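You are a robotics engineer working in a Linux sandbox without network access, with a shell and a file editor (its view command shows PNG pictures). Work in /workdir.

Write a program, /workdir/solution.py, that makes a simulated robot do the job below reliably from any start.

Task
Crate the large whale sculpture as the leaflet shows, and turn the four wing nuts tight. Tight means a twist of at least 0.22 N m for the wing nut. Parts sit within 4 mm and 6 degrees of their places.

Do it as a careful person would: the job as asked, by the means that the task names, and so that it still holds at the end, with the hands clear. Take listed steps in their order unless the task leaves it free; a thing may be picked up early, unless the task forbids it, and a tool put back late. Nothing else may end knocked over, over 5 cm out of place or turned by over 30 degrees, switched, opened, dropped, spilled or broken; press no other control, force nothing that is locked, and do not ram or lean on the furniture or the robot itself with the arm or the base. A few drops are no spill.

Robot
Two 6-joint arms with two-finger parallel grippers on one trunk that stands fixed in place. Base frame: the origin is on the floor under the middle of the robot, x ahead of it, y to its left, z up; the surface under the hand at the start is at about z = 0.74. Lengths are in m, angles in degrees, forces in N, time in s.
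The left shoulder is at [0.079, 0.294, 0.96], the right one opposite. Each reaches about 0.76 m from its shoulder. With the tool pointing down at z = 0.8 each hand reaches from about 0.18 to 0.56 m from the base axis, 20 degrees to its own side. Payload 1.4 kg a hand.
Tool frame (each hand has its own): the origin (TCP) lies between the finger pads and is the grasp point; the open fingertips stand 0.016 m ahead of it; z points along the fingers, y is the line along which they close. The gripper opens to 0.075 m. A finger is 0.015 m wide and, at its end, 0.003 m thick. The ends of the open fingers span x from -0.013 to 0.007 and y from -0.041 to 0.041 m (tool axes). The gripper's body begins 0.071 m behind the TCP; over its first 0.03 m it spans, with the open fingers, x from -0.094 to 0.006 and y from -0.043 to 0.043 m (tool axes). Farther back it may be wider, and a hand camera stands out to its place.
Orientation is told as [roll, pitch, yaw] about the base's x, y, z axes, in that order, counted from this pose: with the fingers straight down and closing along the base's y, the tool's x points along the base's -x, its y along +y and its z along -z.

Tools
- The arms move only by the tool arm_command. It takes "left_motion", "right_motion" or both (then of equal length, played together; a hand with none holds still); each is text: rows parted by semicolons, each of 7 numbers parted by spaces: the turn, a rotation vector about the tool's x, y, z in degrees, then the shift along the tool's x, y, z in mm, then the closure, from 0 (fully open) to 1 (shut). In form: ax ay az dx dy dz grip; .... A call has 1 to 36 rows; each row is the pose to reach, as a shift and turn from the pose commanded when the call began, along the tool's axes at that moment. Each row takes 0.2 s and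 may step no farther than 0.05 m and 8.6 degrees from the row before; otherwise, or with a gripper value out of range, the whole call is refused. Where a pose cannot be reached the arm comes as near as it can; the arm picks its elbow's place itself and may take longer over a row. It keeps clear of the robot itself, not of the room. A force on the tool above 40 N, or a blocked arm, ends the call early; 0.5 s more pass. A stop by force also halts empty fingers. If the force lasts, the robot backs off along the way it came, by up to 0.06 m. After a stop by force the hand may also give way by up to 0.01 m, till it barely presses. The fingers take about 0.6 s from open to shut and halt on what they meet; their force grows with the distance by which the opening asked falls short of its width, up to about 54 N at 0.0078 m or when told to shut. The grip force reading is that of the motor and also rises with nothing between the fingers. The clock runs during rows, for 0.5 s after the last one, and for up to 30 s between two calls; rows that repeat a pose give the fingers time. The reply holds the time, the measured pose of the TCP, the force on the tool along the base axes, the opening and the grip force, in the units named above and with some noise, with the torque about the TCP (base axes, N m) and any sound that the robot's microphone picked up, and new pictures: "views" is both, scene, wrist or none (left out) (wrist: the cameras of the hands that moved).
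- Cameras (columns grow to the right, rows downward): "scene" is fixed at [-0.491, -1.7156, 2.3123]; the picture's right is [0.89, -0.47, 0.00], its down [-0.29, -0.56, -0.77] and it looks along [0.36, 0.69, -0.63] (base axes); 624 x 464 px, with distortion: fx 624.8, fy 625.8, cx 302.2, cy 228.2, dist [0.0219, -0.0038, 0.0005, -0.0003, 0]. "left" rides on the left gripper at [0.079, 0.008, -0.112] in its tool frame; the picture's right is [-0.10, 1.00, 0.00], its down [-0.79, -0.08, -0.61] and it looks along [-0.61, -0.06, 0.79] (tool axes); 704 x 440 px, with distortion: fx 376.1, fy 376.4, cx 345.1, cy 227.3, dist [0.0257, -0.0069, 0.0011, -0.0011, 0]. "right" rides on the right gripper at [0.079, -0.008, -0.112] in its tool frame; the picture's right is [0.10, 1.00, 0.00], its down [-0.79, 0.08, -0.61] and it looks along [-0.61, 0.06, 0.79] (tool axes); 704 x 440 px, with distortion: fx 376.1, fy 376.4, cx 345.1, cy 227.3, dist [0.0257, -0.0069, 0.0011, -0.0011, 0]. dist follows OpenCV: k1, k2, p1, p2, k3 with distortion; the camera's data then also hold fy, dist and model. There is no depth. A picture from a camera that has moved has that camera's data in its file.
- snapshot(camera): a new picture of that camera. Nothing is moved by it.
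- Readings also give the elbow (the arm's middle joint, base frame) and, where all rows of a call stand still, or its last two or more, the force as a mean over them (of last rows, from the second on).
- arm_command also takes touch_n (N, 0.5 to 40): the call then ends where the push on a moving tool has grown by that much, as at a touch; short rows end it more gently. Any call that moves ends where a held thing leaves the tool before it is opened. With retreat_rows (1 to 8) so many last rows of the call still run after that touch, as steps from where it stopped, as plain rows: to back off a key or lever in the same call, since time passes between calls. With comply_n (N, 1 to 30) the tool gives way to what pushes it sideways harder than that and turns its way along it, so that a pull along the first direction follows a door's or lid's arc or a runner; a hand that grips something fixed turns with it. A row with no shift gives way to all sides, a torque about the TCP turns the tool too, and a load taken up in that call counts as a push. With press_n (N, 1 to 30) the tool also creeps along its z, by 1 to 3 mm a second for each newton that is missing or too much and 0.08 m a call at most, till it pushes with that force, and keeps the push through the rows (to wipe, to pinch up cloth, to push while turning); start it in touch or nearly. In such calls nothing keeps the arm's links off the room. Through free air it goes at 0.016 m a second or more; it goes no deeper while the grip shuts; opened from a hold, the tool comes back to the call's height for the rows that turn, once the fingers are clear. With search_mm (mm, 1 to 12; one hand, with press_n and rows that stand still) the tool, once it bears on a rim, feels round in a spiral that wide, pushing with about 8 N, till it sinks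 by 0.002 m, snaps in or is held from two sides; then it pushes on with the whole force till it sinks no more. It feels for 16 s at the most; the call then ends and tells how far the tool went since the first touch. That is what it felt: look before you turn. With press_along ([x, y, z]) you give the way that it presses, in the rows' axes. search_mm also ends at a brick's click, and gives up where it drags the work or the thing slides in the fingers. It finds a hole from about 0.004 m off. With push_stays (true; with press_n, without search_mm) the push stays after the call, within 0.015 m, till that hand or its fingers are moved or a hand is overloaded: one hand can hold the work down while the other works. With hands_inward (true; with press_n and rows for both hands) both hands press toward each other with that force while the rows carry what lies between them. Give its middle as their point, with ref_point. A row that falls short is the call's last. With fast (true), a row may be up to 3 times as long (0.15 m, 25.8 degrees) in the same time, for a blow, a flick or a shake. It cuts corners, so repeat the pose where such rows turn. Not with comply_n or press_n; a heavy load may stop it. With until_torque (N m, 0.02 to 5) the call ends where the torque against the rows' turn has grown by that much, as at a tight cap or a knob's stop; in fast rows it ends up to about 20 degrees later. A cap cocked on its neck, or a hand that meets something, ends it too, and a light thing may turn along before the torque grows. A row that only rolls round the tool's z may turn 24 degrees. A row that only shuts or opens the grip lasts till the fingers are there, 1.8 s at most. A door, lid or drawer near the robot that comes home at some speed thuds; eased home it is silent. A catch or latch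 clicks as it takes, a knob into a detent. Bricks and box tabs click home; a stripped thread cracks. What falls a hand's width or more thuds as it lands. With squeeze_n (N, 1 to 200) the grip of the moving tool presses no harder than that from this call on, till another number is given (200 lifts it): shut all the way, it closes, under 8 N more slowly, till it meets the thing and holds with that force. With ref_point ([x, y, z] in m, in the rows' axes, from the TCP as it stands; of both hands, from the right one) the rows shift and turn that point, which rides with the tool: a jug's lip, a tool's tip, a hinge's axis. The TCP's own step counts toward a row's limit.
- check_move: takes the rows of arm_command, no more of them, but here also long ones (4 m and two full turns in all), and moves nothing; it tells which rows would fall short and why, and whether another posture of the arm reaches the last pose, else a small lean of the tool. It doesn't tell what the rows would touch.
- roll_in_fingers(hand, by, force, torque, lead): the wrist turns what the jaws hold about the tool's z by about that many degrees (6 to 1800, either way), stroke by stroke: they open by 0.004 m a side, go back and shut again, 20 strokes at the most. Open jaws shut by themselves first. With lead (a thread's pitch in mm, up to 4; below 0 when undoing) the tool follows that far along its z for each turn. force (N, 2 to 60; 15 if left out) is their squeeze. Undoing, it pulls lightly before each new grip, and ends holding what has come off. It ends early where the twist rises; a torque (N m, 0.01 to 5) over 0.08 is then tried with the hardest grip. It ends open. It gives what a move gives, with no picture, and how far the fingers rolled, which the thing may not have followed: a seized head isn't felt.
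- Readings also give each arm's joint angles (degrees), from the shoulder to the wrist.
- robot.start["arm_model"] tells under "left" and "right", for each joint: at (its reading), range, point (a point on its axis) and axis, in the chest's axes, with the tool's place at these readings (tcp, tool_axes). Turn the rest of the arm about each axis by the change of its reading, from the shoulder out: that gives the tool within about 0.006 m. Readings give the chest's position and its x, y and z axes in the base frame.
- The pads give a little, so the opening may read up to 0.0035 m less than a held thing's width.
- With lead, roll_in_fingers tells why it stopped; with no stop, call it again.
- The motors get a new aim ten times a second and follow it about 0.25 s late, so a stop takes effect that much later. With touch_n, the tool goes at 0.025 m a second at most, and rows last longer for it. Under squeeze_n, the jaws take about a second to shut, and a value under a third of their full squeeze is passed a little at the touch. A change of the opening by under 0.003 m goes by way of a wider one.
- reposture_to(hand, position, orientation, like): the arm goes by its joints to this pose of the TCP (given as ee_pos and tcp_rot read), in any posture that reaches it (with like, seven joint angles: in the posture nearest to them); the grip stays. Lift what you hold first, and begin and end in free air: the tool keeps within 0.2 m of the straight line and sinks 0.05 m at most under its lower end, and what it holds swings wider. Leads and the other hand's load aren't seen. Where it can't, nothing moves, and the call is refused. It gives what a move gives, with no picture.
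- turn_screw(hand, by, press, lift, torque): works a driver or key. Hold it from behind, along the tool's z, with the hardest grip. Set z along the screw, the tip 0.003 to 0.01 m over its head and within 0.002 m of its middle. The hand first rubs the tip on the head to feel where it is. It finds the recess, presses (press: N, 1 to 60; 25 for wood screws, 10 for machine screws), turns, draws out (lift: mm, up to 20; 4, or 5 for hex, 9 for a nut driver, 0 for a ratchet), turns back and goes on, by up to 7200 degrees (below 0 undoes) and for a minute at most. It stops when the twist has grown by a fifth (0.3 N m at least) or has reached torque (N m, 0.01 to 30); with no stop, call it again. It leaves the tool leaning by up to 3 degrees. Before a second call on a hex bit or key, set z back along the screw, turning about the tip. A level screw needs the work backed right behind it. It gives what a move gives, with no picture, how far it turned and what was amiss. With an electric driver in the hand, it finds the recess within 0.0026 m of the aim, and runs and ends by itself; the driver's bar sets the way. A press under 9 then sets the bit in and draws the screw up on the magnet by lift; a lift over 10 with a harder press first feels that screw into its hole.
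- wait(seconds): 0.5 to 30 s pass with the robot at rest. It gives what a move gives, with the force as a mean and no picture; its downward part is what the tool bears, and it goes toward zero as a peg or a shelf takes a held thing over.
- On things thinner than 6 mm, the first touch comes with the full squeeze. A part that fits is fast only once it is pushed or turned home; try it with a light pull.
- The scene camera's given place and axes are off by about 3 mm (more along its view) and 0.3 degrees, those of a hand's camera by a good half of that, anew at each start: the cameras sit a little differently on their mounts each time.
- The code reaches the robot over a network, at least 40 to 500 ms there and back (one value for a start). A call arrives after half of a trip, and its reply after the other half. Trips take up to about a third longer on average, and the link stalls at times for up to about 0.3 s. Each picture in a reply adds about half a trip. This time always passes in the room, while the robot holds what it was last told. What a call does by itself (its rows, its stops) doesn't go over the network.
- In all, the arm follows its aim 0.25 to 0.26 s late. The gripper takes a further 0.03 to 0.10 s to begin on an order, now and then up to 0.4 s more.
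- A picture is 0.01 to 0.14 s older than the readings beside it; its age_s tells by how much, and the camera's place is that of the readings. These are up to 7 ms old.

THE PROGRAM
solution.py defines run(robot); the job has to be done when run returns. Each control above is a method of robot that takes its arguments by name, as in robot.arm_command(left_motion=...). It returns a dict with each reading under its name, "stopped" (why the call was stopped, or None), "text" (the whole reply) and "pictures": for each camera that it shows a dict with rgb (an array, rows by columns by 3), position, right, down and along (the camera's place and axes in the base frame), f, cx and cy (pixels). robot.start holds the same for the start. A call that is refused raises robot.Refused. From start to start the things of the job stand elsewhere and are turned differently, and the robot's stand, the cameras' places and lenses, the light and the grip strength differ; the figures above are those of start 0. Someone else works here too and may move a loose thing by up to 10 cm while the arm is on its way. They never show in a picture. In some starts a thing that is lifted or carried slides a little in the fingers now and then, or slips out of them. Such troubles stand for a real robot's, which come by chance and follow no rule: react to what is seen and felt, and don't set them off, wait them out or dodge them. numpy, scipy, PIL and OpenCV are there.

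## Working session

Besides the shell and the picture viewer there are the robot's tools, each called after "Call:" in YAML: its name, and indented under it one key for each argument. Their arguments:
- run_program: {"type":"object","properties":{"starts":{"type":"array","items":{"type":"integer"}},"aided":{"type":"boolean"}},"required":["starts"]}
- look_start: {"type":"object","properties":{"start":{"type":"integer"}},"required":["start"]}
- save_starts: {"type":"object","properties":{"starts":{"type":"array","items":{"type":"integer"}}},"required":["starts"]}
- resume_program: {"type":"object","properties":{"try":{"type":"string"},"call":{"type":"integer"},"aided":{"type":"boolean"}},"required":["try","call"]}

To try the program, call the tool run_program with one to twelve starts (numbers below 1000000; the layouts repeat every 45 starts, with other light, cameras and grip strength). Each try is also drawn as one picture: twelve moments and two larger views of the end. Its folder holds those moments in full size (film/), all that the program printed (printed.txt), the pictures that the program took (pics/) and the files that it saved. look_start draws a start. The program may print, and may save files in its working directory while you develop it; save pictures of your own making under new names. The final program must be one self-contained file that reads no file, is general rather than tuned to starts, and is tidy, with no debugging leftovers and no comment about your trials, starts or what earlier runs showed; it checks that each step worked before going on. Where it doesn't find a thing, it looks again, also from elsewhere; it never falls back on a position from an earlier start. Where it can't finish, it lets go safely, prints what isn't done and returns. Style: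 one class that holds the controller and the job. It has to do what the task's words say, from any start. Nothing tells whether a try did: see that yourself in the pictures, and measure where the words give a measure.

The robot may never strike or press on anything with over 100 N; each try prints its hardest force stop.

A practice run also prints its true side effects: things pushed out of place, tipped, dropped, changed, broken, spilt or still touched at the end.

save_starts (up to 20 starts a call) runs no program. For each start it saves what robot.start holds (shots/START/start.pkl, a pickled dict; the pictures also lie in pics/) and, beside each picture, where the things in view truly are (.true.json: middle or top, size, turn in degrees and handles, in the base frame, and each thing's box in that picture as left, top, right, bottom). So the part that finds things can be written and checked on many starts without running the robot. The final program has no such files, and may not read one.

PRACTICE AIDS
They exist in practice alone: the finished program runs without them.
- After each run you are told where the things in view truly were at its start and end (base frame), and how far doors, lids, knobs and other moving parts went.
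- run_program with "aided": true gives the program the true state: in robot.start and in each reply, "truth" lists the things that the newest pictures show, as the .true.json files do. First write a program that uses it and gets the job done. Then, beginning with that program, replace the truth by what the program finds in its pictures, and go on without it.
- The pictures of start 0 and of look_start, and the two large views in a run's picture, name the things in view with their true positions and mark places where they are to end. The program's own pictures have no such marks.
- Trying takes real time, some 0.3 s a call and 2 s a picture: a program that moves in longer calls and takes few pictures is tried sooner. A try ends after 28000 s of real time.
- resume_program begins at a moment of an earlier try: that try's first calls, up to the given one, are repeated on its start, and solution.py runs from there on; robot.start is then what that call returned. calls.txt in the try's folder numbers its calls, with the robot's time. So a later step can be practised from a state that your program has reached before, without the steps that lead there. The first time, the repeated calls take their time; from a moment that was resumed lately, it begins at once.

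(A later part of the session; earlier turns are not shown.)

```bash
cd /workdir; sed -n 361,699p src/g_job.py
```

```text
            shape = arm.held.part.shape
            skin = np.vstack([*shape.corners, shape.edges[::3, :3]])
            local, radii = np.vstack([local, apply(arm.held.T, skin)]), np.r_[radii, np.zeros(len(skin))]
        middles, more = arm_balls(arm.side, frames)
        return np.concatenate([apply(frames[6], local), middles], -2), np.r_[radii, more]

    def clearance(self, arm, q, width, scenery, held=False, beside=None):
        """The least gap, up to 40 mm, between the arm and anything else, for each posture in q.
        beside holds the postures of the other arm to reckon with, if not its present one."""
        middles, radii = self.balls(arm, q, width, held)
        gaps = gaps_to([(self.room, pose()), (self.stand, self.root(arm)), *scenery], middles, radii, 40 * MM)
        gaps = np.minimum(gaps, middles[..., 2] - TABLE * MM - radii + 1 * MM).min(-1)
        other = self.other(arm)
        others, sizes = self.balls(other, np.atleast_2d(other.q if beside is None else beside), other.width, True)
        mine, its = (radii > 7 * MM) | (radii < 2 * MM), (sizes > 7 * MM) | (sizes < 2 * MM)
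        apart = cdist(others[:, its].reshape(-1, 3), middles[..., mine, :].reshape(-1, 3)) - np.tile(sizes[its], len(others))[:, None]
        return np.minimum(gaps, (apart.min(0).reshape(*gaps.shape, -1) - radii[mine]).min(-1) - 20 * MM)

    def obstacles(self, *but):
        return self.scenery(*but, *[a.held for a in self.arms if a.held])

    # ------------------------------------------------------------ moving

    def send(self, arm, aims, grip=None, **options):
        """Sends joint aims as rows. Returns why the motion was stopped, if it was."""
        arm.grip = arm.grip if grip is None else grip
        poses = chain(arm.side, np.array(aims))[6]
        while len(poses):
            steps = offset(arm.aim, poses[:36])
            turned = np.cumsum(norm(offset(np.concatenate([[arm.aim], poses[:len(steps) - 1]]), poses[:36])[:, 3:]))
            steps = steps[turned < 175 * DEG]
            rows = np.c_[steps[:, 3:] / DEG, steps[:, :3] / MM, np.full(len(steps), arm.grip)]
            text = ";".join(" ".join(f"{v:.3f}" for v in row) for row in rows)
            reply = self.call("arm_command", **{arm.name + "_motion": text}, **options)
            short = "out of reach" in reply["text"] and np.abs(steps).max() > 1e-4
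            if reply["stopped"] or short:
                arm.aim = chain(arm.side, arm.q)[6]
                return reply["stopped"] or "it fell short"
            arm.aim, poses = poses[len(steps) - 1], poses[len(steps):]
        return None

    def aim_of(self, arm):
        return joints_for(arm.side, arm.aim)

    def follow(self, arm, path, pace=45 * MM, grip=None, hold=0, **options):
        """Goes along a path of readings, at most pace a row."""
        path = np.vstack([arm.q, path])
        poses = chain(arm.side, path)[6]
        steps = offset(poses[:-1], poses[1:])
        pace = np.broadcast_to(pace, len(path))[1:]
        turns = np.maximum(norm(steps[:, 3:]), np.abs(np.diff(path, axis=0)).max(1))
        time = np.r_[0, np.cumsum(np.maximum(norm(steps[:, :3]) / pace, turns / (pace / MM * 0.11 + 2) / DEG))]
        count = max(1, int(np.ceil(time[-1] + min(time[-1] // 2, 2))))
        marks = np.cumsum(np.minimum(np.minimum(np.arange(1, count + 1), np.arange(count, 0, -1)), 3))
        rows = np.stack([np.interp(marks / marks[-1] * time[-1], time, joint) for joint in path.T], 1)
        rows[-1] = path[-1]
        return self.drive(arm, rows, grip, hold, **options)

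    def drive(self, arm, rows, grip=None, hold=0, push=None, wait=False, **options):
        """Goes through readings, one a row, aiming ahead of each joint by what its friction holds it back.
        push holds the force and torque, about the TCP, that the hand is to bear on something with in each row.
        With wait, the fingers are set before the arm moves."""
        aims, first, way = [], arm.q, np.clip((self.aim_of(arm) - arm.q - arm.sag) / FRICTION, -1, 1)
        for last, q in zip([first, *rows], rows):
            way = np.where(np.abs(q - last) > 0.04 * DEG, np.sign(q - last), 0.7 * way if len(rows) == 1 else way)
            aims.append(q + arm.sag + FRICTION * way)
        if push is not None:
            for k, wrench in enumerate(np.broadcast_to(push, (len(rows), 6))):
                frames = self.frames(arm, rows[k])
                aims[k] = aims[k] + (wrench.reshape(2, 3) @ frames[6][:3, :3]).ravel() @ jacobian(arm.side, frames) / STIFFNESS
        aims = self.within_limits(arm, aims + aims[-1:] * hold, 3 if options.get("fast") else 1)
        stopped = self.send(arm, [self.aim_of(arm)] * wait + aims, grip, **options)
        if push is None and not stopped:
            self.learn_sag(arm, np.where(np.abs(arm.q - first) > 0.15 * DEG, way, np.nan))
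        return stopped

    def within_limits(self, arm, aims, stride):
        """The aims, with more of them where a step would be too long for one row."""
        result, last = [], self.aim_of(arm)
        for q in aims:
            q = within_range(arm.side, q)
            step = offset(chain(arm.side, last)[6], chain(arm.side, q)[6])
            count = int(max(norm(step[:3]) / (48 * MM), norm(step[3:]) / (8.3 * DEG)) / stride) + 1
            result += [last + (q - last) * (k + 1) / count for k in range(count)]
            last = q
        return result

    def learn_sag(self, arm, way):
        """What is left of the aim's lead beside friction is the load's doing."""
        lead = self.aim_of(arm) - arm.q
        moving = np.where(np.isnan(way), arm.sag, lead - FRICTION * np.nan_to_num(way))
        arm.sag = np.clip(arm.sag + 0.4 * (moving - arm.sag), lead - 1.5 * FRICTION, lead + 1.5 * FRICTION).clip(-1.5 * DEG, 1.5 * DEG)

    def line(self, arm, goal, start=None):
        """The readings along the straight way of the tool to a goal."""
        start = self.tool(arm) if start is None else start
        step = offset(start, goal)
        count = 2 + int(max(norm(step[:3]) / (8 * MM), norm(step[3:]) / (4 * DEG)))
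        return self.readings_for(arm, nudge(start, np.outer(np.arange(1, count + 1) / count, step)))

    def slide(self, arm, goal, pace=15 * MM, **options):
        return self.follow(arm, self.line(arm, goal), pace, **options)

    def settle(self, arm, goal, within, point=(0, 0, 0), tries=5):
        """Corrects the tool till a point that rides with it is within so many metres of where it belongs."""
        for attempt in range(tries + 1):
            miss = norm((apply(self.tool(arm), point) - apply(goal, point)) * (1, 1, 0.5))
            if miss < within or attempt == tries:
                return miss
            self.follow(arm, self.readings_for(arm, goal), 6 * MM)

    def set_opening(self, arm, width, **options):
        return self.send(arm, [self.aim_of(arm)], float(np.clip(1 - width / OPEN, 0, 1)), **options)

    def raised(self, arm, q):
        """Postures above and behind q through which the arm may come to it or leave it."""
        T, result = self.tool(arm, q), []
        inward = unit((self.frames(arm, q)[0][:3, 3] - T[:3, 3]) * (1, 1, 0))
        for height in (T[2, 3] + 0.05, T[2, 3] + 0.11, 0.27):
            tries = shifted(T, EZ * max(height - T[2, 3], 0.02) + np.outer(np.arange(-2, 12) * 0.02, inward))
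            postures = self.readings_for(arm, tries)
            costs = strain(postures) + np.abs(np.arange(-2, 12)) * 0.15
            if np.isfinite(costs.min()):
                result.append(postures[costs.argmin()])
        return result

    def escape(self, arm, q, width, scenery):
        """Small steps from the readings q toward open space."""
        ways = unit([(x, y, z) for x in (-1, 0, 1) for y in (-1, 0, 1) for z in (0, 1, 3) if x or y or z]) * 0.021
        path, gap = [q], self.clearance(arm, q, width, scenery, True)
        while gap < 25 * MM and len(path) < 7:
            tries = self.readings_for(arm, shifted(self.tool(arm, path[-1]), np.multiply.outer((1 / 3, 2 / 3, 1), ways)))
            gaps = self.clearance(arm, tries, width, scenery, True)
            usable = np.isfinite(strain(tries[-1])) & (gaps.min(0) > gap - 1 * MM)
            if not usable.any():
                break
            best = np.where(usable, gaps.mean(0) + 0.3 * ways[:, 2], -np.inf).argmax()
            path, gap = path + [tries[-1, best]], gaps[-1, best]
        return path

    def route(self, arm, goal, width):
        """The shortest of some ways through joint space that keeps clear, with the gap at each of its steps."""
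        scenery, start = self.obstacles(), arm.q
        ends = self.tool(arm, np.array([start, goal]))[:, :3, 3]
        gaps_at_ends = self.clearance(arm, np.array([start, goal]), width, scenery, True)
        known = {}

        def leg(a, b):
            key = (a.tobytes(), b.tobytes())
            if key not in known:
                count = 2 + int(max(np.abs(b - a).max() / (3 * DEG), norm(np.subtract(*self.tool(arm, np.array([a, b]))[:, :3, 3])) / 0.012))
                path = a + np.outer(np.arange(1, count + 1) / count, b - a)
                gaps = self.clearance(arm, path, width, scenery, True)
                away = norm(self.tool(arm, path)[:, None, :3, 3] - ends)
                wanted = np.minimum((gaps_at_ends - 3 * MM + 0.2 * away).min(1), 28 * MM)
                known[key] = (path, gaps, (gaps - wanted).min())
            return known[key]

        middles = [np.radians([a, 5, 75, 75, 90, a]) for a in (0, 30)]
        options = []
        for end in (start, goal):
            out = self.escape(arm, end, width, scenery)
            options.append([first + more for first in [[end]] + [out] * (len(out) > 1)
                            for more in [[]] + [[q] for q in self.raised(arm, first[-1])]])
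        ways = [a + m + b[::-1] for a in options[0] for b in options[1] for m in [[]] + [[q] for q in middles]]
        ways.sort(key=lambda way: norm(np.diff(way, axis=0) * (1, 1, 1, 0.6, 0.5, 0.3)).sum() + 0.05 * len(way))
        best = None
        for way in ways:
            legs = []
            for a, b in zip(way, way[1:]):
                legs.append(leg(a, b))
                if best and legs[-1][2] <= best[0]:
                    break
            else:
                best = (min(l[2] for l in legs), np.vstack([l[0] for l in legs]), np.concatenate([l[1] for l in legs]))
                if best[0] >= 0:
                    break
        if best[0] < 0 and best[2].min() < min(4 * MM, gaps_at_ends.min() - 3 * MM):
            raise RuntimeError("there is no clear way for the " + arm.name + " arm")
        return best[1], best[2]

    def make_room(self, arm, postures):
        """Parks the other arm if it is in the way of these postures."""
        near, parked = (self.clearance(arm, postures, OPEN, [], True, beside) for beside in (None, PARKED))
        if (near < np.minimum(parked, 15 * MM)).any():
            self.park(self.other(arm))

    def travel(self, arm, goal, width=None):
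        """Goes to the readings goal by a clear way, slowly where it is narrow."""
        if goal is not PARKED:
            self.make_room(arm, goal)
        try:
            path, gaps = self.route(arm, goal, max(arm.width, width or 0))
        except RuntimeError:
            if goal is PARKED or self.parked(self.other(arm)):
                raise
            self.park(self.other(arm))
            path, gaps = self.route(arm, goal, max(arm.width, width or 0))
        grip = arm.grip if width is None else 1 - width / OPEN
        pace = np.clip(8 * MM + 1.1 * gaps, 12 * MM, 45 * MM)
        # Fingers that start close to something keep their opening till they are away from it.
        away = (gaps >= min(12 * MM, gaps.max())).argmax() if gaps[0] < 6 * MM and abs(grip - arm.grip) > 0.05 else 0
        for part, closure in ((slice(away), arm.grip), (slice(away, None), grip)):
            stopped = len(path[part]) and self.follow(arm, path[part], np.r_[pace[part][0], pace[part]], closure)
            if stopped:
                raise RuntimeError(f"the {arm.name} arm was stopped on its way: {stopped}")
        self.arrive(arm, goal)

    def arrive(self, arm, goal):
        """An arm that ends a free motion far from its goal has lost track of its aim, and takes it up anew."""
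        if norm(self.tool(arm)[:3, 3] - self.tool(arm, goal)[:3, 3]) > 12 * MM and norm(arm.force) < 7:
            arm.aim, arm.sag = chain(arm.side, arm.q)[6], np.zeros(6)
            self.follow(arm, [goal], 10 * MM)

    @staticmethod
    def parked(arm):
        return np.abs(PARKED - arm.q).max() < 4 * DEG

    def park(self, arm):
        """Folds the arm out of the way at its own side."""
        if not self.parked(arm):
            self.travel(arm, PARKED)

    def vantage(self, arm, points, ranges, slant, beside=None):
        """The best posture, or None, from which the camera sees these points; slant gives the cost of each line of sight."""
        target, other = points.mean(0), self.other(arm)
        heading = np.arctan2(*(target - self.frames(arm)[0][:3, 3])[1::-1])
        turns = np.array([tool_turn(heading / DEG + yaw, tilt) for yaw in range(-105, 106, 15) for tilt in range(-20, 56, 10)])
        ray = arm.mount[:3, :3] @ unit([*((np.array((345, 95)) - arm.lens.c) / arm.lens.f), 1])
        tries = np.concatenate([pose(target - turns @ (arm.mount[:3, 3] + r * ray), turns) for r in ranges])
        postures = np.vstack([arm.q, self.readings_for(arm, tries)])
        postures = postures[np.isfinite(strain(postures))]
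        cameras = self.tool(arm, postures) @ arm.mount
        sights = target - cameras[:, :3, 3]
        costs = (strain(postures) + slant(unit(sights)) + 0.1 * norm(postures - arm.q) + 0.2 * (norm(postures - arm.q) > 0)
                 + 4 * np.maximum(norm(sights) - ranges[0], 0))
        shown = self.sight(arm, cameras, points) > 0
        order = np.argsort(costs + 4 * (1 - shown.mean(1)))[:120]
        order = order[self.clearance(arm, postures[order], 0.02, self.obstacles(), True, beside) > 25 * MM]
        middles, radii = self.balls(other, other.q if beside is None else np.atleast_2d(beside)[-1], other.width)
        for k in order:
            eye = cameras[k, :3, 3]
            rays = unit(points - eye)
            along = np.clip((middles - eye) @ rays.T, 0, norm(points - eye))
            shown[k] &= (norm(middles[:, None] - eye - along[..., None] * rays) > radii[:, None] + 3 * MM).all(0)
            for shape, T in self.obstacles():
                shown[k] &= ~hidden(shape, apply(inv(T), eye), apply(inv(T), points))
        order = order[shown[order].any(1)]
        return postures[min(order, key=lambda k: costs[k] + 4 * (1 - shown[k].mean()))] if len(order) else None

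    def look_at(self, arm, points, ranges):
        """Takes the camera to a good place above some points; the view, or None if there is no such place."""
        goal = self.vantage(arm, np.atleast_2d(points), ranges, lambda sights: 4 * (1 + sights[:, 2]), PARKED)
        if goal is None:
            return None
        self.park(self.other(arm))
        self.travel(arm, goal, None if arm.held else 0.0)
        return self.picture(arm)

    # ------------------------------------------------------------ finding things

    def scan(self, points, wishes):
        """Takes the view that shows the most of the points that are wished for, and lessens the wish for these."""
        options = []
        for arm in self.arms:
            cameras = self.tool(arm, arm.lookouts) @ arm.mount
            some = np.flatnonzero(wishes > 0.02 * wishes.max())[::1 + len(points) // 500]
            gains = self.sight(arm, cameras, points[some]) @ wishes[some]
            way = norm(arm.lookouts - arm.q) + 2.0 * (not self.parked(self.other(arm)))
            options += [(gains[k] / (1 + 0.15 * way[k]), arm, arm.lookouts[k]) for k in np.argsort(-gains)[:60]]
        for _, arm, goal in sorted(options, key=lambda option: -option[0]):
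            if self.clearance(arm, goal, 0.0, self.obstacles(), True, PARKED) > 30 * MM:
                self.park(self.other(arm))
                self.travel(arm, goal, None if arm.held else 0.0)
                view = self.picture(arm)
                self.track(view, self.base)
                view.T = self.tool(arm) @ arm.mount
                shown = np.minimum(2 * self.sight(arm, view.T, points), 1)
                for shape, T in self.scenery():
                    shown[hidden(shape, apply(inv(T), view.T[:3, 3]), apply(inv(T), points))] *= 0.4
                wishes *= 1 - 0.8 * shown
                return view
        raise RuntimeError("no arm can get to a place to look from")

    @staticmethod
    def sight(arm, cameras, points):
        """How well each camera pose shows each point past the shut fingers, from 0 to 1."""
        local = apply(inv(cameras), points)
        steep = (cameras[..., None, 2, 3] - points[:, 2]) / norm(local)
        inside = arm.lens.free[cells(arm.lens, pixels(arm.lens, local))] * (local[..., 2] > 0.05)
        return inside * np.clip(0.36 / norm(local), 0, 1) ** 2 * steep ** 2

    def first_sight(self, arm):
        """Looks for the base, to learn the arm's errors."""
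        for x, y, reach in ((0, 0, 0.45), (-0.06, -0.09, 0.45), (0.06, 0.09, 0.45), (0.08, -0.08, 0.35), (-0.08, 0.08, 0.35)):
            view = self.look_at(arm, (x, y, 0), (reach, reach + 0.05, reach - 0.05))
            if view and self.find_base(view):
                return
        raise RuntimeError("the " + arm.name + " hand's camera does not find the base")

    def survey(self):
        """Looks over the bench till all parts are found."""
        kit, points = self.kit, grid(BENCH, 15 * MM, TABLE * MM + 2 * MM)
        wishes = 1.0 * (distance(kit.base.shape, points) > 0)
        views = []
        for arm in self.arms:
            self.first_sight(arm)
        for looks in (9, 3, 3, 3, 3):
            views += [self.scan(points, wishes) for _ in range(looks)]
            mat = np.any([self.colours(view)["mat"][cells(view, project(view, points))] for view in views], 0)
            self.bench = np.percentile(points[mat, :2], (0.7, 99.3), 0)
            missing = self.identify(views)
            if not missing:
                break
            inside = (np.clip(points[:, :2], *self.bench) == points[:, :2]).all(1)
            free = np.min([distance(shape, apply(inv(T), points)) for shape, T in self.scenery()], 0) > 5 * MM
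            wishes = np.where(mat, 0.05, 1) * inside * free * (wishes + 0.05)
        else:
            raise RuntimeError("not found: " + ", ".join(missing))
        for name, (filled, empty) in kit.racks.items():
            rack = self.of_kind(filled)[0]
            rack.part = empty
            for place in rack_places():
                self.add_thing(getattr(kit, name), rack.T @ place, self.resting(rack.T, 3, 1))

    def identify(self, views):
        """Searches the views for the parts that are not yet known, the large ones first; names those still missing."""
        kit = self.kit
        wanted = [(kit.racks["long"][0], 1), (kit.racks["short"][0], 1), (kit.lid, 1), (kit.whale, 1), (kit.post, 4),
                  (kit.cradle, 2), (kit.nut, 4)]
        for part, count in wanted:
            for rests in (part.rests[:1], part.rests[1:]):
                missing = count - len(self.of_kind(part))
                for fit in self.detect(views, part, rests, self.bench, missing) if missing and rests else ():
                    self.add_thing(part, fit.T, self.resting(fit.T, 3, 2))
        return [part.name for part, count in wanted if len(self.of_kind(part)) < count]

    def of_kind(self, part):
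        return [thing for thing in self.things if thing.part is part]
```

```bash
cd /workdir; cat src/h_plan.py src/k_run.py
```

```text
    # ------------------------------------------------------------ choosing grasps

    def reach_costs(self, arm, tools, rise, care):
        """How awkward it is to hold something at these tool poses, to lift it by rise and to back off from it.
        With more care, postures near the ends of the joints' range cost more."""
        costs = np.full(tools.shape[:-2], np.inf)
        wrists = apply(tools, (-0.044, 0, -0.1663))
        some = ((tools[..., 2, 2] < 0.1) & (apply(tools, (0.083, 0, -0.118))[..., 2] > (TABLE + 15) * MM)
                & (norm(wrists - self.frames(arm)[0][:3, 3]) < 0.62))
        some[some] = np.isfinite(strain(joints_for(arm.side, inv(self.root(arm)) @ tools[some]), -12))
        if some.any():
            rise = np.broadcast_to(rise, some.shape)[some]
            poses = np.array([tools[some], shifted(tools[some], np.outer(rise, EZ)), tools[some] @ pose(EZ * -STANDOFF)])
            postures = self.readings_for(arm, poses)
            twisted = np.abs(postures - postures[0]).max((0, 2)) > 60 * DEG
            worst = strain(postures).max(0)
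            costs[some] = np.where(twisted, np.inf, worst + care * worst ** 2 + 0.5 * (1 + tools[some][:, 2, 2]))
        return costs

    def room_costs(self, arm, tools, openings, rise, scenery):
        """How tight it is for the hand at these tool poses, on the way to them and on the way up from them."""
        poses = [tools @ pose(EZ * -back) for back in np.linspace(0, STANDOFF, 4)]
        poses += [shifted(tools, np.outer(rise * up, EZ)) for up in np.linspace(0, 1, 2 + int(rise.max() / 0.02))[1:]]
        openings = openings - np.where(np.arange(len(poses)) < 4, 0, PLAY)[:, None]
        gaps = self.clearance(arm, self.readings_for(arm, np.array(poses)), openings, scenery, beside=PARKED).min(0)
        return np.where(gaps > 1 * MM, 2 * np.maximum(1 - gaps / (8 * MM), 0) ** 2, np.inf)

    def make_table(self, thing, arms, tools, openings, rise, extra, care=1):
        """Choices of a tool pose, in rows and columns; the room for the hand is checked only for the promising ones."""
        arms, openings, rise, extra = (np.broadcast_to(a, tools.shape[:2]) for a in (arms, openings, rise, extra))
        table = Record(thing=thing, arms=arms, tools=tools, openings=openings, rise=rise, costs=extra.copy(),
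                       checked=np.zeros(arms.shape, bool))
        for a, arm in enumerate(self.arms):
            own = (arms == a) & np.isfinite(extra)
            table.costs[own] += self.reach_costs(arm, tools[own], rise[own], care)
        return table

    def cheapest(self, tables, extra=0.0, without=()):
        """The column for which the tables' best rows cost the least together: that cost, the column and those rows."""
        while True:
            totals = extra + sum(table.costs.min(0) for table in tables)
            columns = np.argsort(totals)[:min(30, np.isfinite(totals).sum())]
            if not len(columns):
                return np.inf, 0, [0] * len(tables)
            rows = [table.costs[:, columns].argmin(0) for table in tables]
            if all(table.checked[row[0], columns[0]] for table, row in zip(tables, rows)):
                return totals[columns[0]], columns[0], [row[0] for row in rows]
            for table, row in zip(tables, rows):
                self.check_room(table, row, columns, without)

    def check_room(self, table, rows, columns, without=()):
        for a, arm in enumerate(self.arms):
            own = (table.arms[rows, columns] == a) & ~table.checked[rows, columns]
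            at = rows[own], columns[own]
            if own.any():
                scenery = self.obstacles(table.thing, *without)
                table.costs[at] += self.room_costs(arm, table.tools[at], table.openings[at], table.rise[at], scenery)
                table.checked[at] = True

    def lift_of(self, thing):
        """How far straight up a thing has to be taken to be free."""
        shape, heights = thing.part.shape, np.arange(5, 140, 5) * MM
        points = apply(self.where(thing), np.vstack([shape.edges[::4, :3], shape.tubes[::4, :3]])) + heights[:, None, None] * EZ
        near = gaps_to(self.scenery(thing), points, 0.0, 5 * MM).min(1) < 4 * MM
        return max(20 * MM, heights[near].max(initial=0) + 8 * MM)

    def ways_out(self, thing):
        """The table for picking a thing up: a row for each skew, a column for each arm and grasp."""
        part, tools, openings, extra = thing.part, [], [], []
        for skew in part.skews:
            G = pose(part.pinches, turn(skew)) @ shifted(part.grasps, -part.pinches)
            opening = np.minimum(part.widths + PLAY + norm(skew) * 0.045, OPEN)
            middles, radii = spread_hand(self.right.balls, opening - 0.5 * PLAY)
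            clear = (gaps_to([(part.shape, pose())], apply(G, middles), radii, 1 * MM).min(1) > 0) | (norm(skew) == 0)
            turned = thing.T @ G @ inv(part.grasps)
            if norm(skew) and abs(thing.T[2, :3] @ unit(skew)) > 0.9:
                corners = apply(turned[clear], part.shape.edges[::12, :3])
                clear[clear] = gaps_to(self.obstacles(thing), corners, 0.0, 5 * MM).min(1, initial=1.0) > 2 * MM
            tools.append(thing.T @ G)
            openings.append(opening)
            extra.append(np.where(clear, norm(skew) * 5 + (norm(skew) > 0), np.inf))
        return self.make_table(thing, np.repeat([0, 1], len(part.grasps)), np.tile(tools, (1, 2, 1, 1)), np.tile(openings, 2),
                               self.lift_of(thing), np.tile(extra + part.costs, 2))

    def ways_in(self, thing, seat):
        """The table for putting a thing in its seat: a row for each pose at which it may be let go."""
        part = thing.part
        turns = about(2, np.arange(0, 180, 15) * DEG) if part is self.kit.nut else [pose()]
        targets, drops = map(np.array, zip(*[(shifted(seat.T, EZ * drop) @ T @ twin, [drop])
                                             for drop in seat.drops for T in turns for twin in part.twins]))
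        table = self.make_table(thing, np.repeat([0, 1], len(part.grasps)), np.tile(targets[:, None] @ part.grasps, (1, 2, 1, 1)),
                                np.tile(part.widths + PLAY, 2), seat.rise - drops + 12 * MM,
                                drops / (15 * MM) + (drops > 0) + np.tile(part.costs, 2), care=8)
        table.targets = targets
        return table

    def make_move(self, cost, out, row, column, seat, target):
        return Record(cost=cost, thing=out.thing, arm=self.arms[out.arms[row, column]], opening=out.openings[row, column],
                      reach=inv(out.thing.T) @ out.tools[row, column], grasp=column % len(out.thing.part.grasps),
                      lift=out.rise[row, column], seat=seat, target=target)

    def move_to_seat(self, out, seat, way):
        cost, column, rows = self.cheapest([out, way])
        return self.make_move(cost, out, rows[0], column, seat, way.targets[rows[1]])

    def spots(self, thing):
        """Poses at which the thing could stand for a while, with the cost of each."""
        shape = thing.part.shape
        places = grid(np.array([(self.bench[0, 0] + 0.04, -0.42), (0.2, 0.46)]), 25 * MM, TABLE * MM)
        tries = shifted(about(2, np.arange(0, 360, 15) * DEG), places[:, None]).reshape(-1, 4, 4)
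        skin = np.vstack([shape.core[:10], shape.edges[::1 + len(shape.edges) // 40, :3]])
        for points in (skin[:4], skin):
            points = apply(tries, points)
            gaps = np.minimum(gaps_to([(self.room, pose()), *self.obstacles(thing)], points, 0.0, 30 * MM),
                              points[..., 0] - self.bench[0, 0] - 10 * MM).min(1)
            tries, gaps = tries[gaps > 10 * MM], gaps[gaps > 10 * MM]
        return tries, 1 - gaps / (30 * MM)

    def good_columns(self, table, count=12):
        """For each arm, some well-differing columns of a table that have room for the hand."""
        columns = np.flatnonzero(np.isfinite(table.costs.min(0)))
        for _ in range(3):
            self.check_room(table, table.costs[:, columns].argmin(0), columns)
        costs, grasps = np.where(table.checked, table.costs, np.inf).min(0), table.thing.part.grasps
        return [a * len(grasps) + k for a, own in enumerate(costs.reshape(2, -1)) for k in varied(grasps, own, count)]

    def move_to_spot(self, out, ways, shun=None):
        """The first of two moves to the seats of ways, with the thing put down between them.
        With no ways: a move to where it is easy to reach, and out of the way of the point shun."""
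        thing, part = out.thing, out.thing.part
        spots, extra = self.spots(thing)
        firsts = self.good_columns(out)
        halves = [[(column, np.where(out.checked, out.costs, np.inf)[:, column].min()) for column in firsts],
                  [(column, way.costs[:, column].min()) for way in ways for column in self.good_columns(way, 8)]]
        if not ways:
            halves.pop()
            extra = extra + 8 * np.min([norm(spots[:, :2, 3] - self.frames(arm)[0][:2, 3]) for arm in self.arms], 0)
        if shun is not None:
            extra = extra + np.where(norm(spots[:, :3, 3] - shun) < 0.22, np.inf, 0)
        if not all(halves) or not len(spots):
            return Record(cost=np.inf)
        tables = []
        for half in halves:
            columns, costs = map(np.array, zip(*half))
            arms, grasps = np.divmod(columns, len(part.grasps))
            tables.append(self.make_table(thing, arms[:, None], spots @ part.grasps[grasps, None], part.widths[grasps, None] + PLAY,
                                          20 * MM, (costs + 0.5 * part.costs[grasps])[:, None]))
        cost, spot, rows = self.cheapest(tables, extra)
        column = firsts[rows[0]]
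        return self.make_move(cost + 3, out, np.where(out.checked, out.costs, np.inf)[:, column].argmin(), column, None, spots[spot])

    def spot_for(self, arm):
        """A pose on the bench at which the arm can stand the thing that it holds."""
        thing = arm.held
        spots, extra = self.spots(thing)
        spots = np.concatenate([spots @ twin for twin in thing.part.twins])
        table = self.make_table(thing, int(arm is self.right), self.tool_for(arm, spots)[None], thing.width + PLAY, 20 * MM, 0.0)
        cost, spot, _ = self.cheapest([table], np.tile(extra, len(thing.part.twins)) + norm(spots[:, :3, 3] - self.where(thing)[:3, 3]))
        if not np.isfinite(cost):
            raise RuntimeError("there is no room to put the " + thing.part.name + " down")
        return spots[spot]

    def move_blocker(self, thing):
        """A move that takes away a loose neighbour which keeps the hands from the thing."""
        for other in sorted(self.things, key=lambda other: norm(other.T[:3, 3] - thing.T[:3, 3]))[1:5]:
            if len(other.part.grasps) and not other.seat and np.isfinite(self.cheapest([self.ways_out(thing)], 0, [other])[0]):
                move = self.move_to_spot(self.ways_out(other), [], thing.T[:3, 3])
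                if np.isfinite(move.cost):
                    return move
        return Record(cost=np.inf)

    def plan(self, seats):
        """The next move toward filling these seats, which all take the same part."""
        loose = [thing for thing in self.of_kind(seats[0].part) if not thing.seat]
        outs, ways = [self.ways_out(thing) for thing in loose], [self.ways_in(loose[0], seat) for seat in seats]
        moves = [[self.move_to_seat(out, seat, way) for seat, way in zip(seats, ways)] for out in outs]
        pairs = zip(*linear_sum_assignment([[min(move.cost, 9) for move in row] for row in moves]))
        best = min((moves[i][j] for i, j in pairs), key=lambda move: move.cost)
        if best.cost > 6:
            best = min([best] + [self.move_to_spot(out, ways) for out in outs], key=lambda move: move.cost)
        for out in outs:
            if not np.isfinite(best.cost) and any(np.isfinite(way.costs.min()) for way in ways):
                best = self.move_to_spot(out, []) if np.isfinite(self.cheapest([out])[0]) else self.move_blocker(out.thing)
        best.outs, best.ways = outs, ways
        return best

    # ------------------------------------------------------------ the job

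    def refind(self):
        """Searches for the things that are not where they were thought to be: near that place first, then everywhere."""
        points = grid(self.bench, 15 * MM, TABLE * MM + 2 * MM)
        for thing in [t for t in self.things if t.lost]:
            was, views = thing.T[:3, 3].copy(), []
            self.reset(thing, pose(EZ * -1), spread(1, 1))
            wishes = np.exp(-(norm(points[:, :2] - was[:2]) / 0.11) ** 2)
            for reach in (0.14, 0.2, 0.3, 1.0, 1.0):
                views += [self.scan(points, wishes) for _ in range(2 if reach < 1 else 4)]
                area = np.clip(was[:2] + [[-reach], [reach]], *self.bench)
                found = [fit for rests in (thing.part.rests[:1], thing.part.rests[1:]) if rests
                         for fit in self.detect(views, thing.part, rests, area)]
                if found:
                    T = max(found, key=lambda fit: fit.merit).T
                    self.reset(thing, T, self.resting(T, 3, 2))
                    thing.lost = False
                    break
                wishes = wishes + 0.3 * (norm(points[:, :2] - was[:2]) < 1.5 * reach)
            else:
                raise LookupError("the " + thing.part.name + " cannot be found again")

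    def free_hands(self):
        """Stands whatever a hand still holds on the bench."""
        for arm in self.arms:
            if arm.held:
                self.check_hold(arm, 1.5, 3.0)
                self.slide(arm, shifted(self.tool(arm), EZ * self.lift_of(arm.held)), 8 * MM)
                self.put_down(arm, self.spot_for(arm))

    def advance(self, seats):
        """One move toward finishing these seats."""
        self.free_hands()
        self.refind()
        loose_nuts = [seat for seat in seats if seat.thing and seat.part is self.kit.nut]
        if loose_nuts:
            return self.screw_down(loose_nuts[0])
        move = self.plan([seat for seat in seats if seat.part is seats[0].part])
        if not np.isfinite(move.cost):
            raise LookupError("no hand can bring a " + seats[0].part.name + " to its place")
        self.carry(move)
        if move.seat and move.seat.thing:
            move.seat.done = move.seat.part is not self.kit.nut

    def do_step(self, name):
        seats, troubles = self.steps[name], 0
        for _ in range(4 * len(seats) + 8):
            left = [seat for seat in seats if not seat.done]
            if not left:
                return
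            try:
                self.advance(left)
            except (RuntimeError, self.robot.Refused) as trouble:
                print(f"{name}: {trouble}")
                troubles += 1
                if troubles > 7:
                    break
        raise RuntimeError(f"the {name} could not be put right")

    def do_job(self):
        try:
            self.survey()
            for name in self.steps:
                self.do_step(name)
        except (RuntimeError, LookupError, self.robot.Refused) as trouble:
            print("Giving up:", trouble)
        self.stand_clear()
        left = [name for name, seats in self.steps.items() if not all(seat.done for seat in seats)]
        print("Not done: " + ", ".join(left) if left else "The whale is crated and the four wing nuts are tight.")

    def stand_clear(self):
        """Puts down what the hands hold and folds the arms away."""
        for action in (self.free_hands, lambda: self.park(self.left), lambda: self.park(self.right)):
            try:
                action()
            except (RuntimeError, self.robot.Refused) as trouble:
                print("Standing clear:", trouble)


def run(robot):
    Crater(robot).do_job()
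```

```bash
cd /workdir; cat src/i_carry.py src/j_nuts.py
```

```text
    # ------------------------------------------------------------ picking up

    def loosen(self, thing, cov):
        """Widens the filter's doubt about a thing that may have moved."""
        self.P[thing.at:thing.at + 6, thing.at:thing.at + 6] += cov

    @staticmethod
    def slipping(thing, shift_mm, turn_deg):
        """The covariance of a held thing's sliding between the pads."""
        A = adjoint(inv(thing.T) @ pose(apply(thing.T, thing.pinch)))
        return A @ spread(np.array([1, 0.1, 1]) * shift_mm, np.array([0.1, 1, 0.1]) * turn_deg) @ A.T

    def look(self, arm, thing):
        """Takes a picture and corrects the filter by the base and by what is seated near the thing."""
        view = self.picture(arm)
        self.track(view, self.base)
        marks = [t for t in self.things if t.seat and among(t.part, (self.kit.post, self.kit.lid)) and t is not thing]
        for mark in sorted(marks, key=lambda t: norm(t.T[:3, 3] - self.where(thing)[:3, 3]))[:2]:
            self.track(view, mark)
        return view

    def search(self, views, thing, cov, guesses=()):
        """Searches the views widely for a thing, round where it is thought to be and round other guesses.
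        The filter then follows the pose that they bear out best; tells whether that is a sure find."""
        shape, others, fits = thing.part.shape, self.scenery(thing), []
        for view in views:
            view.T = self.tool(view.arm) @ view.arm.mount
        masks = [view.free & 1 - self.cover(view, thing) for view in views]
        cov = cov + spread(0.3, 0.1)
        for T in [self.where(thing), *guesses]:
            starts = [T] + [climb(lambda tries, blur: self.support(views, shape, tries, blur, masks), T, cov * size, blurs)[0]
                            for size, blurs in ((0.2, (4, 2, 1)), (1, (8, 4, 2, 1)), (1, (4, 2, 1)))]
            for start in starts:
                fit = fit_shape(views, shape, T, cov, others, (3, 2, 2), start)
                step = offset(T, fit.T)
                fit.merit = fit.share * fit.seen / (fit.seen + 10) - 0.005 * step @ np.linalg.solve(cov, step)
                fits.append(fit)
        best = max(fits, key=lambda fit: fit.merit)
        if best.share < 0.6 or best.seen < 10:
            return False
        self.reset(thing, inv(self.tool(thing.arm)) @ best.T if thing.arm else best.T, cov, thing.arm)
        return self.agree([self.track(view, thing, start=self.where(thing)) for view in views])

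    @staticmethod
    def agree(fits):
        """Whether some view has found the thing and none that shows it well has failed to."""
        return any(fit.found for fit in fits) and all(fit.share > 0.68 or fit.seen < 25 for fit in fits)

    def check_bench(self, view, but):
        """Marks the loose things that ought to be in the view and are not."""
        for thing in self.things:
            if len(thing.part.grasps) and thing is not but and not thing.seat and not thing.arm:
                if norm(thing.T[:3, 3] - view.T[:3, 3]) < 0.35:
                    fit = self.track(view, thing)
                    thing.lost = not fit.found if fit.found or fit.seen > 40 and fit.share < 0.4 else thing.lost

    def pick(self, move):
        """Comes to the thing in two looks, grips it and lifts it."""
        arm, thing, part = move.arm, move.thing, move.thing.part
        first = thing.T
        self.make_room(arm, self.readings_for(arm, np.array([shifted(first @ move.reach, EZ * up) for up in (0, move.lift)])))
        near = first @ move.reach @ pose(EZ * -STANDOFF)
        far = self.readings_for(arm, shifted(near @ pose(np.outer((-0.05, -0.025, 0), EZ)), EZ * 0.04))
        for q in far[np.isfinite(strain(far)) & (self.clearance(arm, far, OPEN, self.obstacles()) > 15 * MM)][:1]:
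            self.travel(arm, q, OPEN)
            view = self.look(arm, thing)
            self.loosen(thing, self.resting(thing.T, 1, 1))
            fit = self.track(view, thing)
            self.check_bench(view, thing)
            thing.lost = not fit.found and fit.seen > 10
            if any(t.lost and norm(t.T[:3, 3] - first[:3, 3]) < 0.2 for t in self.things):
                raise RuntimeError("something near the " + part.name + " has moved")
        self.travel(arm, self.readings_for(arm, thing.T @ move.reach @ pose(EZ * -STANDOFF)), move.opening)
        view = self.look(arm, thing)
        self.loosen(thing, self.resting(thing.T, 0.3, 0.3))
        thing.lost = not self.track(view, thing).found
        if thing.lost:
            raise RuntimeError("the " + part.name + " is not where it was")
        goal = thing.T @ move.reach
        self.settle(arm, goal @ pose(EZ * -STANDOFF), 2.5 * MM, tries=1)
        if self.slide(arm, goal, 10 * MM) or self.settle(arm, goal, 0.8 * MM, tries=2) > 5 * MM:
            self.slide(arm, goal @ pose(EZ * -STANDOFF))
            thing.lost = True
            raise RuntimeError("the hand met something on its way to the " + part.name)
        self.grip(arm, thing, move.grasp)
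        self.check_width(arm)
        self.slide(arm, shifted(self.tool(arm), EZ * move.lift), 12 * MM)
        self.check_hold(arm, 1.0, 2.0)

    def grip(self, arm, thing, k):
        """Shuts the fingers, which square the thing between them."""
        part, seen = thing.part, inv(self.tool(arm)) @ thing.T
        self.set_opening(arm, 0.0)
        planned, thing.pinch, thing.width = inv(part.grasps[k]), part.pinches[k], part.widths[k]
        shift = (apply(seen, thing.pinch) - apply(planned, thing.pinch)) * (1, 0, 1)
        thing.seat, arm.held = None, thing
        self.reset(thing, shifted(planned, shift), spread(0.4, 0.6), arm)
        self.loosen(thing, self.slipping(thing, 0.6, 1.0))

    def check_width(self, arm):
        if arm.width < arm.held.width * 0.75 - 2 * MM:
            thing = self.drop_claim(arm)
            thing.lost = True
            raise RuntimeError("the " + thing.part.name + " is not in the fingers")

    def check_hold(self, arm, shift_mm, turn_deg, cameras=None):
        """Makes sure that the arm still holds its thing, and sees how it now sits in the fingers."""
        thing, views = arm.held, [self.look(camera, arm.held) for camera in cameras or [arm]]
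        self.check_width(arm)
        self.loosen(thing, self.slipping(thing, shift_mm, turn_deg))
        return self.agree([self.track(view, thing) for view in views]) or self.search(views, thing, self.slipping(thing, 4, 8))

    def drop_claim(self, arm):
        """The thing that the arm held is taken to stay where it is now."""
        thing, T = arm.held, self.where(arm.held)
        arm.held = None
        self.reset(thing, T, spread(1.0, 1.0))
        return thing

    # ------------------------------------------------------------ putting down

    @staticmethod
    def tool_for(arm, T):
        """The tool's pose that puts the held thing at T."""
        return T @ inv(arm.held.T)

    def post_helper(self, arm, T, tools):
        """Brings the other hand's camera to where it sees the held thing at T from the side, clear of these tool poses.
        Gives the arms whose cameras then show the thing."""
        helper, shape, beside = self.other(arm), arm.held.part.shape, self.readings_for(arm, tools)
        points = apply(T, shape.middle + (shape.half + 2 * MM) * CUBE)
        points[:, 2] = np.clip(points[:, 2], points[:, 2].min() + 6 * MM, points[:, 2].min() + 30 * MM)
        own = unit(points.mean(0) - apply(tools[-1], arm.mount[:3, 3]))
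        goal = None if arm.held.part is self.kit.nut else self.vantage(
            helper, points, (0.2, 0.25, 0.31, 0.38, 0.46),
            lambda sights: 1.5 * (sights @ own) ** 2 + 3 * (sights[:, 2] + 0.55) ** 2, np.vstack([arm.q, beside]))
        if goal is None:
            self.make_room(arm, beside)
            return [arm]
        if norm(goal - helper.q) > 0:
            self.travel(helper, goal, 0.0)
        return [helper, arm]

    def is_slat(self, part):
        return among(part, (self.kit.long, self.kit.short))

    def true_seat(self, seat):
        """A slat's place is between the grooves of its two posts, as they stand."""
        if not self.is_slat(seat.part):
            return seat.T
        ends = []
        for sign in (-1, 1):
            end = apply(seat.T, EX * sign * seat.part.shape.half[0])
            post = min(self.of_kind(self.kit.post), key=lambda t: norm(t.T[:2, 3] - end[:2]))
            grooves = apply(post.T, np.array([(x, y, z) for x, y in ((11, 0), (0, 11)) for z in (0, 95)]) * MM)
            ends.append(min(grooves, key=lambda p: norm(p - (*end[:2], POST_TOP * MM))))
        along = ends[1] - ends[0]
        return pose((*np.mean(ends, 0)[:2], seat.T[2, 3]), turn(EZ * np.arctan2(along[1], along[0])))

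    def bear_down(self, arm, poses, forces):
        """Takes the held thing through poses, one a row, bearing down on its middle with these forces."""
        tools, down = self.tool_for(arm, poses), np.outer(forces, -EZ)
        lever = apply(poses, arm.held.part.shape.middle) - tools[:, :3, 3]
        if self.drive(arm, self.readings_for(arm, tools), push=np.c_[down, np.cross(lever, down)]):
            raise RuntimeError("the " + arm.name + " arm was stopped with the " + arm.held.part.name)

    def enter(self, arm, seat, way, cameras):
        """Feeds the held thing into the mouth of its seat; way is its pose there relative to the seat.
        The joints stick and slip by more than the parts' play, so the thing is set down lightly till it goes in.
        A slat goes into one groove first, and is then let down into the other."""
        thing, slat, lead = arm.held, self.is_slat(seat.part), np.zeros(3)
        half = seat.part.shape.half[0] if seat.part is not self.kit.nut else 3 * MM
        ends = np.outer((-half, half), EX)

        def mouth():
            return shifted(self.true_seat(seat), EZ * seat.rise)

        def misses():
            return apply(inv(mouth()) @ self.where(thing) @ inv(way), ends) - ends

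        def tipped(heights):
            """The thing's poses with its two ends at these heights over the mouth, in millimetres."""
            tips = turn(np.outer(heights @ (1, -1), EY) * MM / (2 * half))
            return mouth() @ pose(np.outer(heights.mean(1), EZ) * MM, tips) @ way

        def hover():
            self.slide(arm, self.tool_for(arm, tipped(np.array([(5, 5)]))[0]), 6 * MM)
            self.check_hold(arm, 0.15, 0.15, cameras)

        postures = self.readings_for(arm, self.tool_for(arm, tipped(np.array([(4, 12), (12, 4)]))))
        first = int(strain(postures, -30).argmin())
        hover()
        for attempt in range(15 if slat else 24):
            miss = misses()
            self.note(arm, "peck", miss)
            inside = (miss[:, 2] < -1.8 * MM) & (np.abs(miss[:, 1]) < 3.5 * MM) & (np.abs(miss[:, 0]) < 5 * MM)
            if inside.all():
                return
            if np.abs(miss[:, :2]).max() > 8 * MM or slat and attempt % 6 == 5:
                self.slide(arm, shifted(self.tool(arm), EZ * max(8 * MM - miss[:, 2].min(), 0)), 6 * MM)
                hover()
                first, lead = 1 - first, np.zeros(3)
                continue
            if not slat:
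                aim, along, high, low = [0, 1], 0, (4, 4), (-3, -3)
            elif inside.any():
                first = int(inside.argmax())
                aim, along, high, low = [1 - first], 1.5, (-6, 3), (-8, -5)
            else:
                aim, along, high, low = [first], -2, (4, 12), (-5, 3)
            shares = np.array([0, 0, 0.2, 0.4, 0.6, 0.75, 0.9, 1, 1])
            heights = (high + np.outer(shares, np.subtract(low, high)))[:, ::1 - 2 * first]
            aside = turn(EZ * 2.4 * attempt) @ EX * 0.3 * MM * np.sqrt(max(attempt - 2, 0) % 14) + along * (2 * first - 1) * MM * EX
            poses = shifted(tipped(heights), mouth()[:3, :3] @ (aside + lead))
            poses[0] = shifted(self.where(thing), EZ * max(3 * MM - miss[aim, 2].min(), 0) * (0.5 if slat and inside.any() else 1))
            self.bear_down(arm, poses, np.clip(2.5 * shares - 1.5, 0, 1) * (0.5 if slat else 3))
            if slat or misses()[:, 2].mean() < -1.5 * MM or attempt % 3 == 2:
                self.check_hold(arm, 0.5, 1.0, cameras)
            lead = np.clip(lead - 0.35 * (misses()[aim].mean(0) - aside) * (1, 1, 0), -3 * MM, 3 * MM)
        raise RuntimeError("the " + thing.part.name + " does not go into its place")

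    def note(self, *arguments):
        pass

    def let_go(self, arm):
        """Opens the fingers a little and draws them back."""
        self.set_opening(arm, arm.held.width + 0.7 * PLAY)
        self.drop_claim(arm)
        self.back_off(arm)

    def back_off(self, arm):
        path = self.line(arm, self.tool(arm) @ pose(EZ * -STANDOFF))
        self.follow(arm, path, 10 * MM)
        self.arrive(arm, path[-1])

    def put_in(self, arm, seat, target):
        """Carries the held thing to its seat and lets it go there."""
        thing, middle = arm.held, seat.part.shape.middle
        drop = (apply(target, middle) - apply(seat.T, middle))[2]
        way = inv(seat.T) @ shifted(target, -drop * EZ)
        mouth = shifted(seat.T @ way, EZ * seat.rise)
        hover, low = self.tool_for(arm, shifted(mouth, EZ * 12 * MM)), self.tool_for(arm, target)
        cameras = self.post_helper(arm, mouth, np.array([low, low @ pose(EZ * -STANDOFF), hover]))
        self.travel(arm, self.readings_for(arm, hover))
        cameras = [camera for camera in cameras if camera is arm or not self.parked(camera)]
        self.check_hold(arm, 1.5, 3.0, cameras)
        if seat.part is self.kit.whale:
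            self.slide(arm, self.tool_for(arm, shifted(target, EZ * 6 * MM)), 6 * MM)
            self.check_hold(arm, 0.3, 0.5, cameras)
        else:
            self.enter(arm, seat, way, cameras)
        top = (apply(self.where(thing), middle) - apply(seat.T, middle))[2]
        heights = np.r_[np.linspace(top, drop, 2 + int(abs(top - drop) / (5 * MM)))[1:], [drop] * 4]
        forces = np.r_[np.zeros(len(heights) - 4), 1.5, 3, 3, 0] * (drop < 1 * MM)
        self.bear_down(arm, shifted(self.true_seat(seat) @ way, np.outer(heights, EZ)), forces)
        self.note(arm, "bottom", offset(seat.T @ way, self.where(thing)).reshape(2, 3) * [[1], [MM / DEG]])
        if seat.part is self.kit.nut:
            way = self.start_thread(arm, seat, way)
        self.let_go(arm)
        self.confirm(thing, seat, way, cameras)

    def confirm(self, thing, seat, way, cameras):
        """Sees where a thing that was let go has come to rest, and counts its seat as filled if that is the place."""
        for other in self.of_kind(self.kit.post) if self.is_slat(thing.part) else ():
            self.loosen(other, spread(0.3, 0.5))
        views, place = [self.look(camera, thing) for camera in cameras], seat.T @ way
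        thing.lost = not self.search(views, thing, spread(2.0, 3.0), [place])
        self.note(cameras[-1], "left", offset(place, thing.T).reshape(2, 3) * [[1], [MM / DEG]])
        if not thing.lost and self.sits(thing, seat):
            self.reset(thing, thing.T, spread(0.3, 0.3))
            thing.seat, seat.thing = seat, thing

    def sits(self, thing, seat):
        """Whether the thing is at the seat's place, in any of its poses that look alike."""
        part, T = thing.part, thing.T
        if part is self.kit.nut:
            return norm(T[:2, 3] - seat.T[:2, 3]) < 2.5 * MM and T[2, 3] < seat.T[2, 3] + 2.5 * MM and T[2, 2] > 0.97
        turned = min(norm(offset(seat.T @ twin, T)[3:]) for twin in part.twins)
        return norm(apply(T, part.shape.middle) - apply(seat.T, part.shape.middle)) < 3.2 * MM and turned < seat.slant

    def put_down(self, arm, target):
        """Stands the held thing on the bench."""
        thing = arm.held
        self.travel(arm, self.readings_for(arm, self.tool_for(arm, shifted(target, EZ * 20 * MM))))
        self.check_hold(arm, 1.5, 3.0)
        self.slide(arm, self.tool_for(arm, shifted(target, EZ * 3 * MM)), 8 * MM)
        self.slide(arm, self.tool_for(arm, shifted(target, EZ * -2 * MM)), 3 * MM, push=0.0, hold=1)
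        self.note(arm, "down", offset(target, self.where(thing)).reshape(2, 3) * [[1], [MM / DEG]])
        self.let_go(arm)
        self.reset(thing, pose((*thing.T[:2, 3], target[2, 3]), target[:3, :3]), self.resting(target, 2, 2))
        thing.lost = not self.track(self.look(arm, thing), thing).found

    def carry(self, move):
        self.pick(move)
        if move.seat:
            self.put_in(move.arm, move.seat, move.target)
        else:
            self.put_down(move.arm, move.target)

    # ------------------------------------------------------------ the wing nuts

    def start_thread(self, arm, seat, way):
        """Gives the held nut a first turn on its rod, as far as the hand can go; gives its new pose relative to the seat."""
        ways = about(2, np.arange(0, 91, 6) * -DEG) @ way
        postures = self.readings_for(arm, self.tool_for(arm, seat.T @ ways))
        usable = np.isfinite(strain(postures)) & (self.clearance(arm, postures, 0.05, self.obstacles()) > 1.5 * MM)
        count = max(np.cumprod(usable).sum(), 1)
        self.bear_down(arm, seat.T @ ways[np.r_[:count, count - 1]], np.r_[np.full(count, 3.0), 0])
        return ways[count - 1]

    def plan_stroke(self, nut):
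        """The arm that can turn the nut farthest in one grip, and its tool's poses over the nut's foot, clockwise."""
        yaws, best = about(2, np.arange(240, -241, -5) * DEG), (-np.inf, None, None)
        for arm in self.arms:
            for tilt in range(-10, 61, 5):
                R = tool_turn(0, tilt)
                lowest = apply(pose(R=R), np.array([(6.5, 0, 16), (-5, 0, 16)]) * MM)[:, 2].min()
                tools = yaws @ pose(-(R @ (-1.5, 0, 10)) * (MM, MM, 0) + EZ * (3 * MM - lowest), R)
                postures = np.array([self.readings_for(arm, shifted(tools, (*nut.seat.T[:2, 3], z * MM))) for z in NUT_TRAVEL])
                costs = strain(postures, 3).max(0)
                usable = np.isfinite(costs)
                if usable.any():
                    usable[usable] = self.clearance(arm, postures[1, usable], AROUND_NUT, self.obstacles(nut), beside=PARKED) > 2 * MM
                for first in np.flatnonzero(usable):
                    last = first + np.cumprod(usable[first:first + 34]).sum()
                    worth = 5 * (last - first) - 0.1 * abs(tilt) - 8 * costs[first:last].max()
                    best = max(best, (worth, arm, tools[first:last]), key=lambda option: option[0])
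        if best[1] is None or len(best[2]) < 12:
            raise RuntimeError("no hand can turn one of the nuts")
        return best[1:]

    def see_nut(self, arm, nut):
        """Finds the turn and the height of a nut on its rod; tells whether it is there."""
        view = self.look(arm, nut)
        view.T = self.tool(arm) @ arm.mount
        heights = np.arange(NUT_TRAVEL[1] - 1, NUT_TRAVEL[0] + 3)
        tries = np.array([flat(*nut.seat.T[:2, 3] / MM, z, yaw) for z in heights for yaw in range(0, 180, 5)])
        scores = self.support([view], nut.part.shape, tries, 2)
        self.reset(nut, tries[scores.argmax()], spread(np.array([0.4, 0.4, 1.5]), np.array([1.0, 1.0, 6])))
        return self.track(view, nut).found

    def twist(self, arm, nut):
        """The torque with which the hand turns the nut clockwise, as the motors tell it."""
        return arm.torque[2] + np.cross(self.tool(arm)[:3, 3] - nut.seat.T[:3, 3], arm.force)[2]

    def screw_down(self, seat):
        """Turns a nut down its rod, stroke by stroke, and tight."""
        nut = seat.thing
        arm, tools = self.plan_stroke(nut)
        height, idle, snug, end = float(np.clip(nut.T[2, 3] / MM, *NUT_TRAVEL[::-1])), [0.07], False, len(tools) - 1

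        def stroke():
            return shifted(tools, (*seat.T[:2, 3], height * MM))

        def place():
            return int(norm(offset(self.tool(arm), stroke())[:, 3:]).argmin())

        def sweep(last, pace, **options):
            places = np.linspace(place(), last, 2 + abs(last - place()) * 5 // pace)
            postures = self.readings_for(arm, stroke())
            rows = np.stack([np.interp(places, np.arange(end + 1), joint) for joint in postures.T], 1)
            return self.drive(arm, rows, wait=True, **options)

        self.make_room(arm, self.readings_for(arm, stroke()))
        nears = self.readings_for(arm, stroke() @ pose(EZ * -STANDOFF))
        start = (strain(nears, -30) + np.linspace(0, 1, len(nears))).argmin()
        self.travel(arm, nears[start], AROUND_NUT)
        self.see_nut(arm, nut)
        self.slide(arm, stroke()[start], 10 * MM)
        try:
            for count in range(3200 // (5 * end) + 4):
                if sweep(0, 18, grip=1 - AROUND_NUT / OPEN, fast=True):
                    raise RuntimeError("the hand was stopped beside a nut")
                if count % 4 == 3 and self.see_nut(arm, nut):
                    height = max((height + nut.T[2, 3] / MM) / 2, NUT_TRAVEL[1])
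                stopped = sweep(0 if snug else end, 8, grip=1.0, push=np.r_[-2 * EZ * (height > 104), 0, 0, 0], until_torque=0.25)
                self.note(arm, "stroke %.1f %.2f %s" % (height, self.twist(arm, nut), bool(stopped)), offset(stroke()[place()], self.tool(arm)).reshape(2, 3) * [[1], [MM / DEG]])
                if arm.width < 8 * MM:
                    break
                if snug or stopped or self.twist(arm, nut) > np.median(idle) + 0.17:
                    snug = height < NUT_TRAVEL[1] + 2
                    if self.tighten(arm, nut, stroke()[place() + 1:], TIGHT + max(np.median(idle), 0.05)):
                        seat.done = True
                        break
                else:
                    idle.append(self.twist(arm, nut))
                height = max(height - PITCH * end * 5 / 360, NUT_TRAVEL[1])
        finally:
            self.set_opening(arm, AROUND_NUT)
            self.back_off(arm)
        seen = self.see_nut(arm, nut)
        self.note(arm, "tight", nut.T[None, :3, 3])
        if not seen and not seat.done:
            seat.thing, nut.seat, nut.lost = None, None, True
            raise RuntimeError("a nut has come off its rod")
        seat.done = seat.done and not (seen and nut.T[2, 3] > (NUT_TRAVEL[1] + 2.5) * MM)
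        if not seat.done:
            raise RuntimeError("a nut is not yet down and tight")

    def tighten(self, arm, nut, tools, wanted):
        """Turns the gripped nut on through these tool poses till the twist stays above what is wanted."""
        for T in [None, *tools]:
            if T is not None:
                self.drive(arm, [self.readings_for(arm, T)], hold=1, push=0.0)
                self.note(arm, "twist %.2f of %.2f" % (self.twist(arm, nut), wanted), offset(T, self.tool(arm)).reshape(2, 3) * [[1], [MM / DEG]])
            if self.twist(arm, nut) > wanted and arm.width > 8 * MM:
                self.call("wait", seconds=0.5)
                if self.twist(arm, nut) > wanted - 0.05:
                    return True
        return False
```

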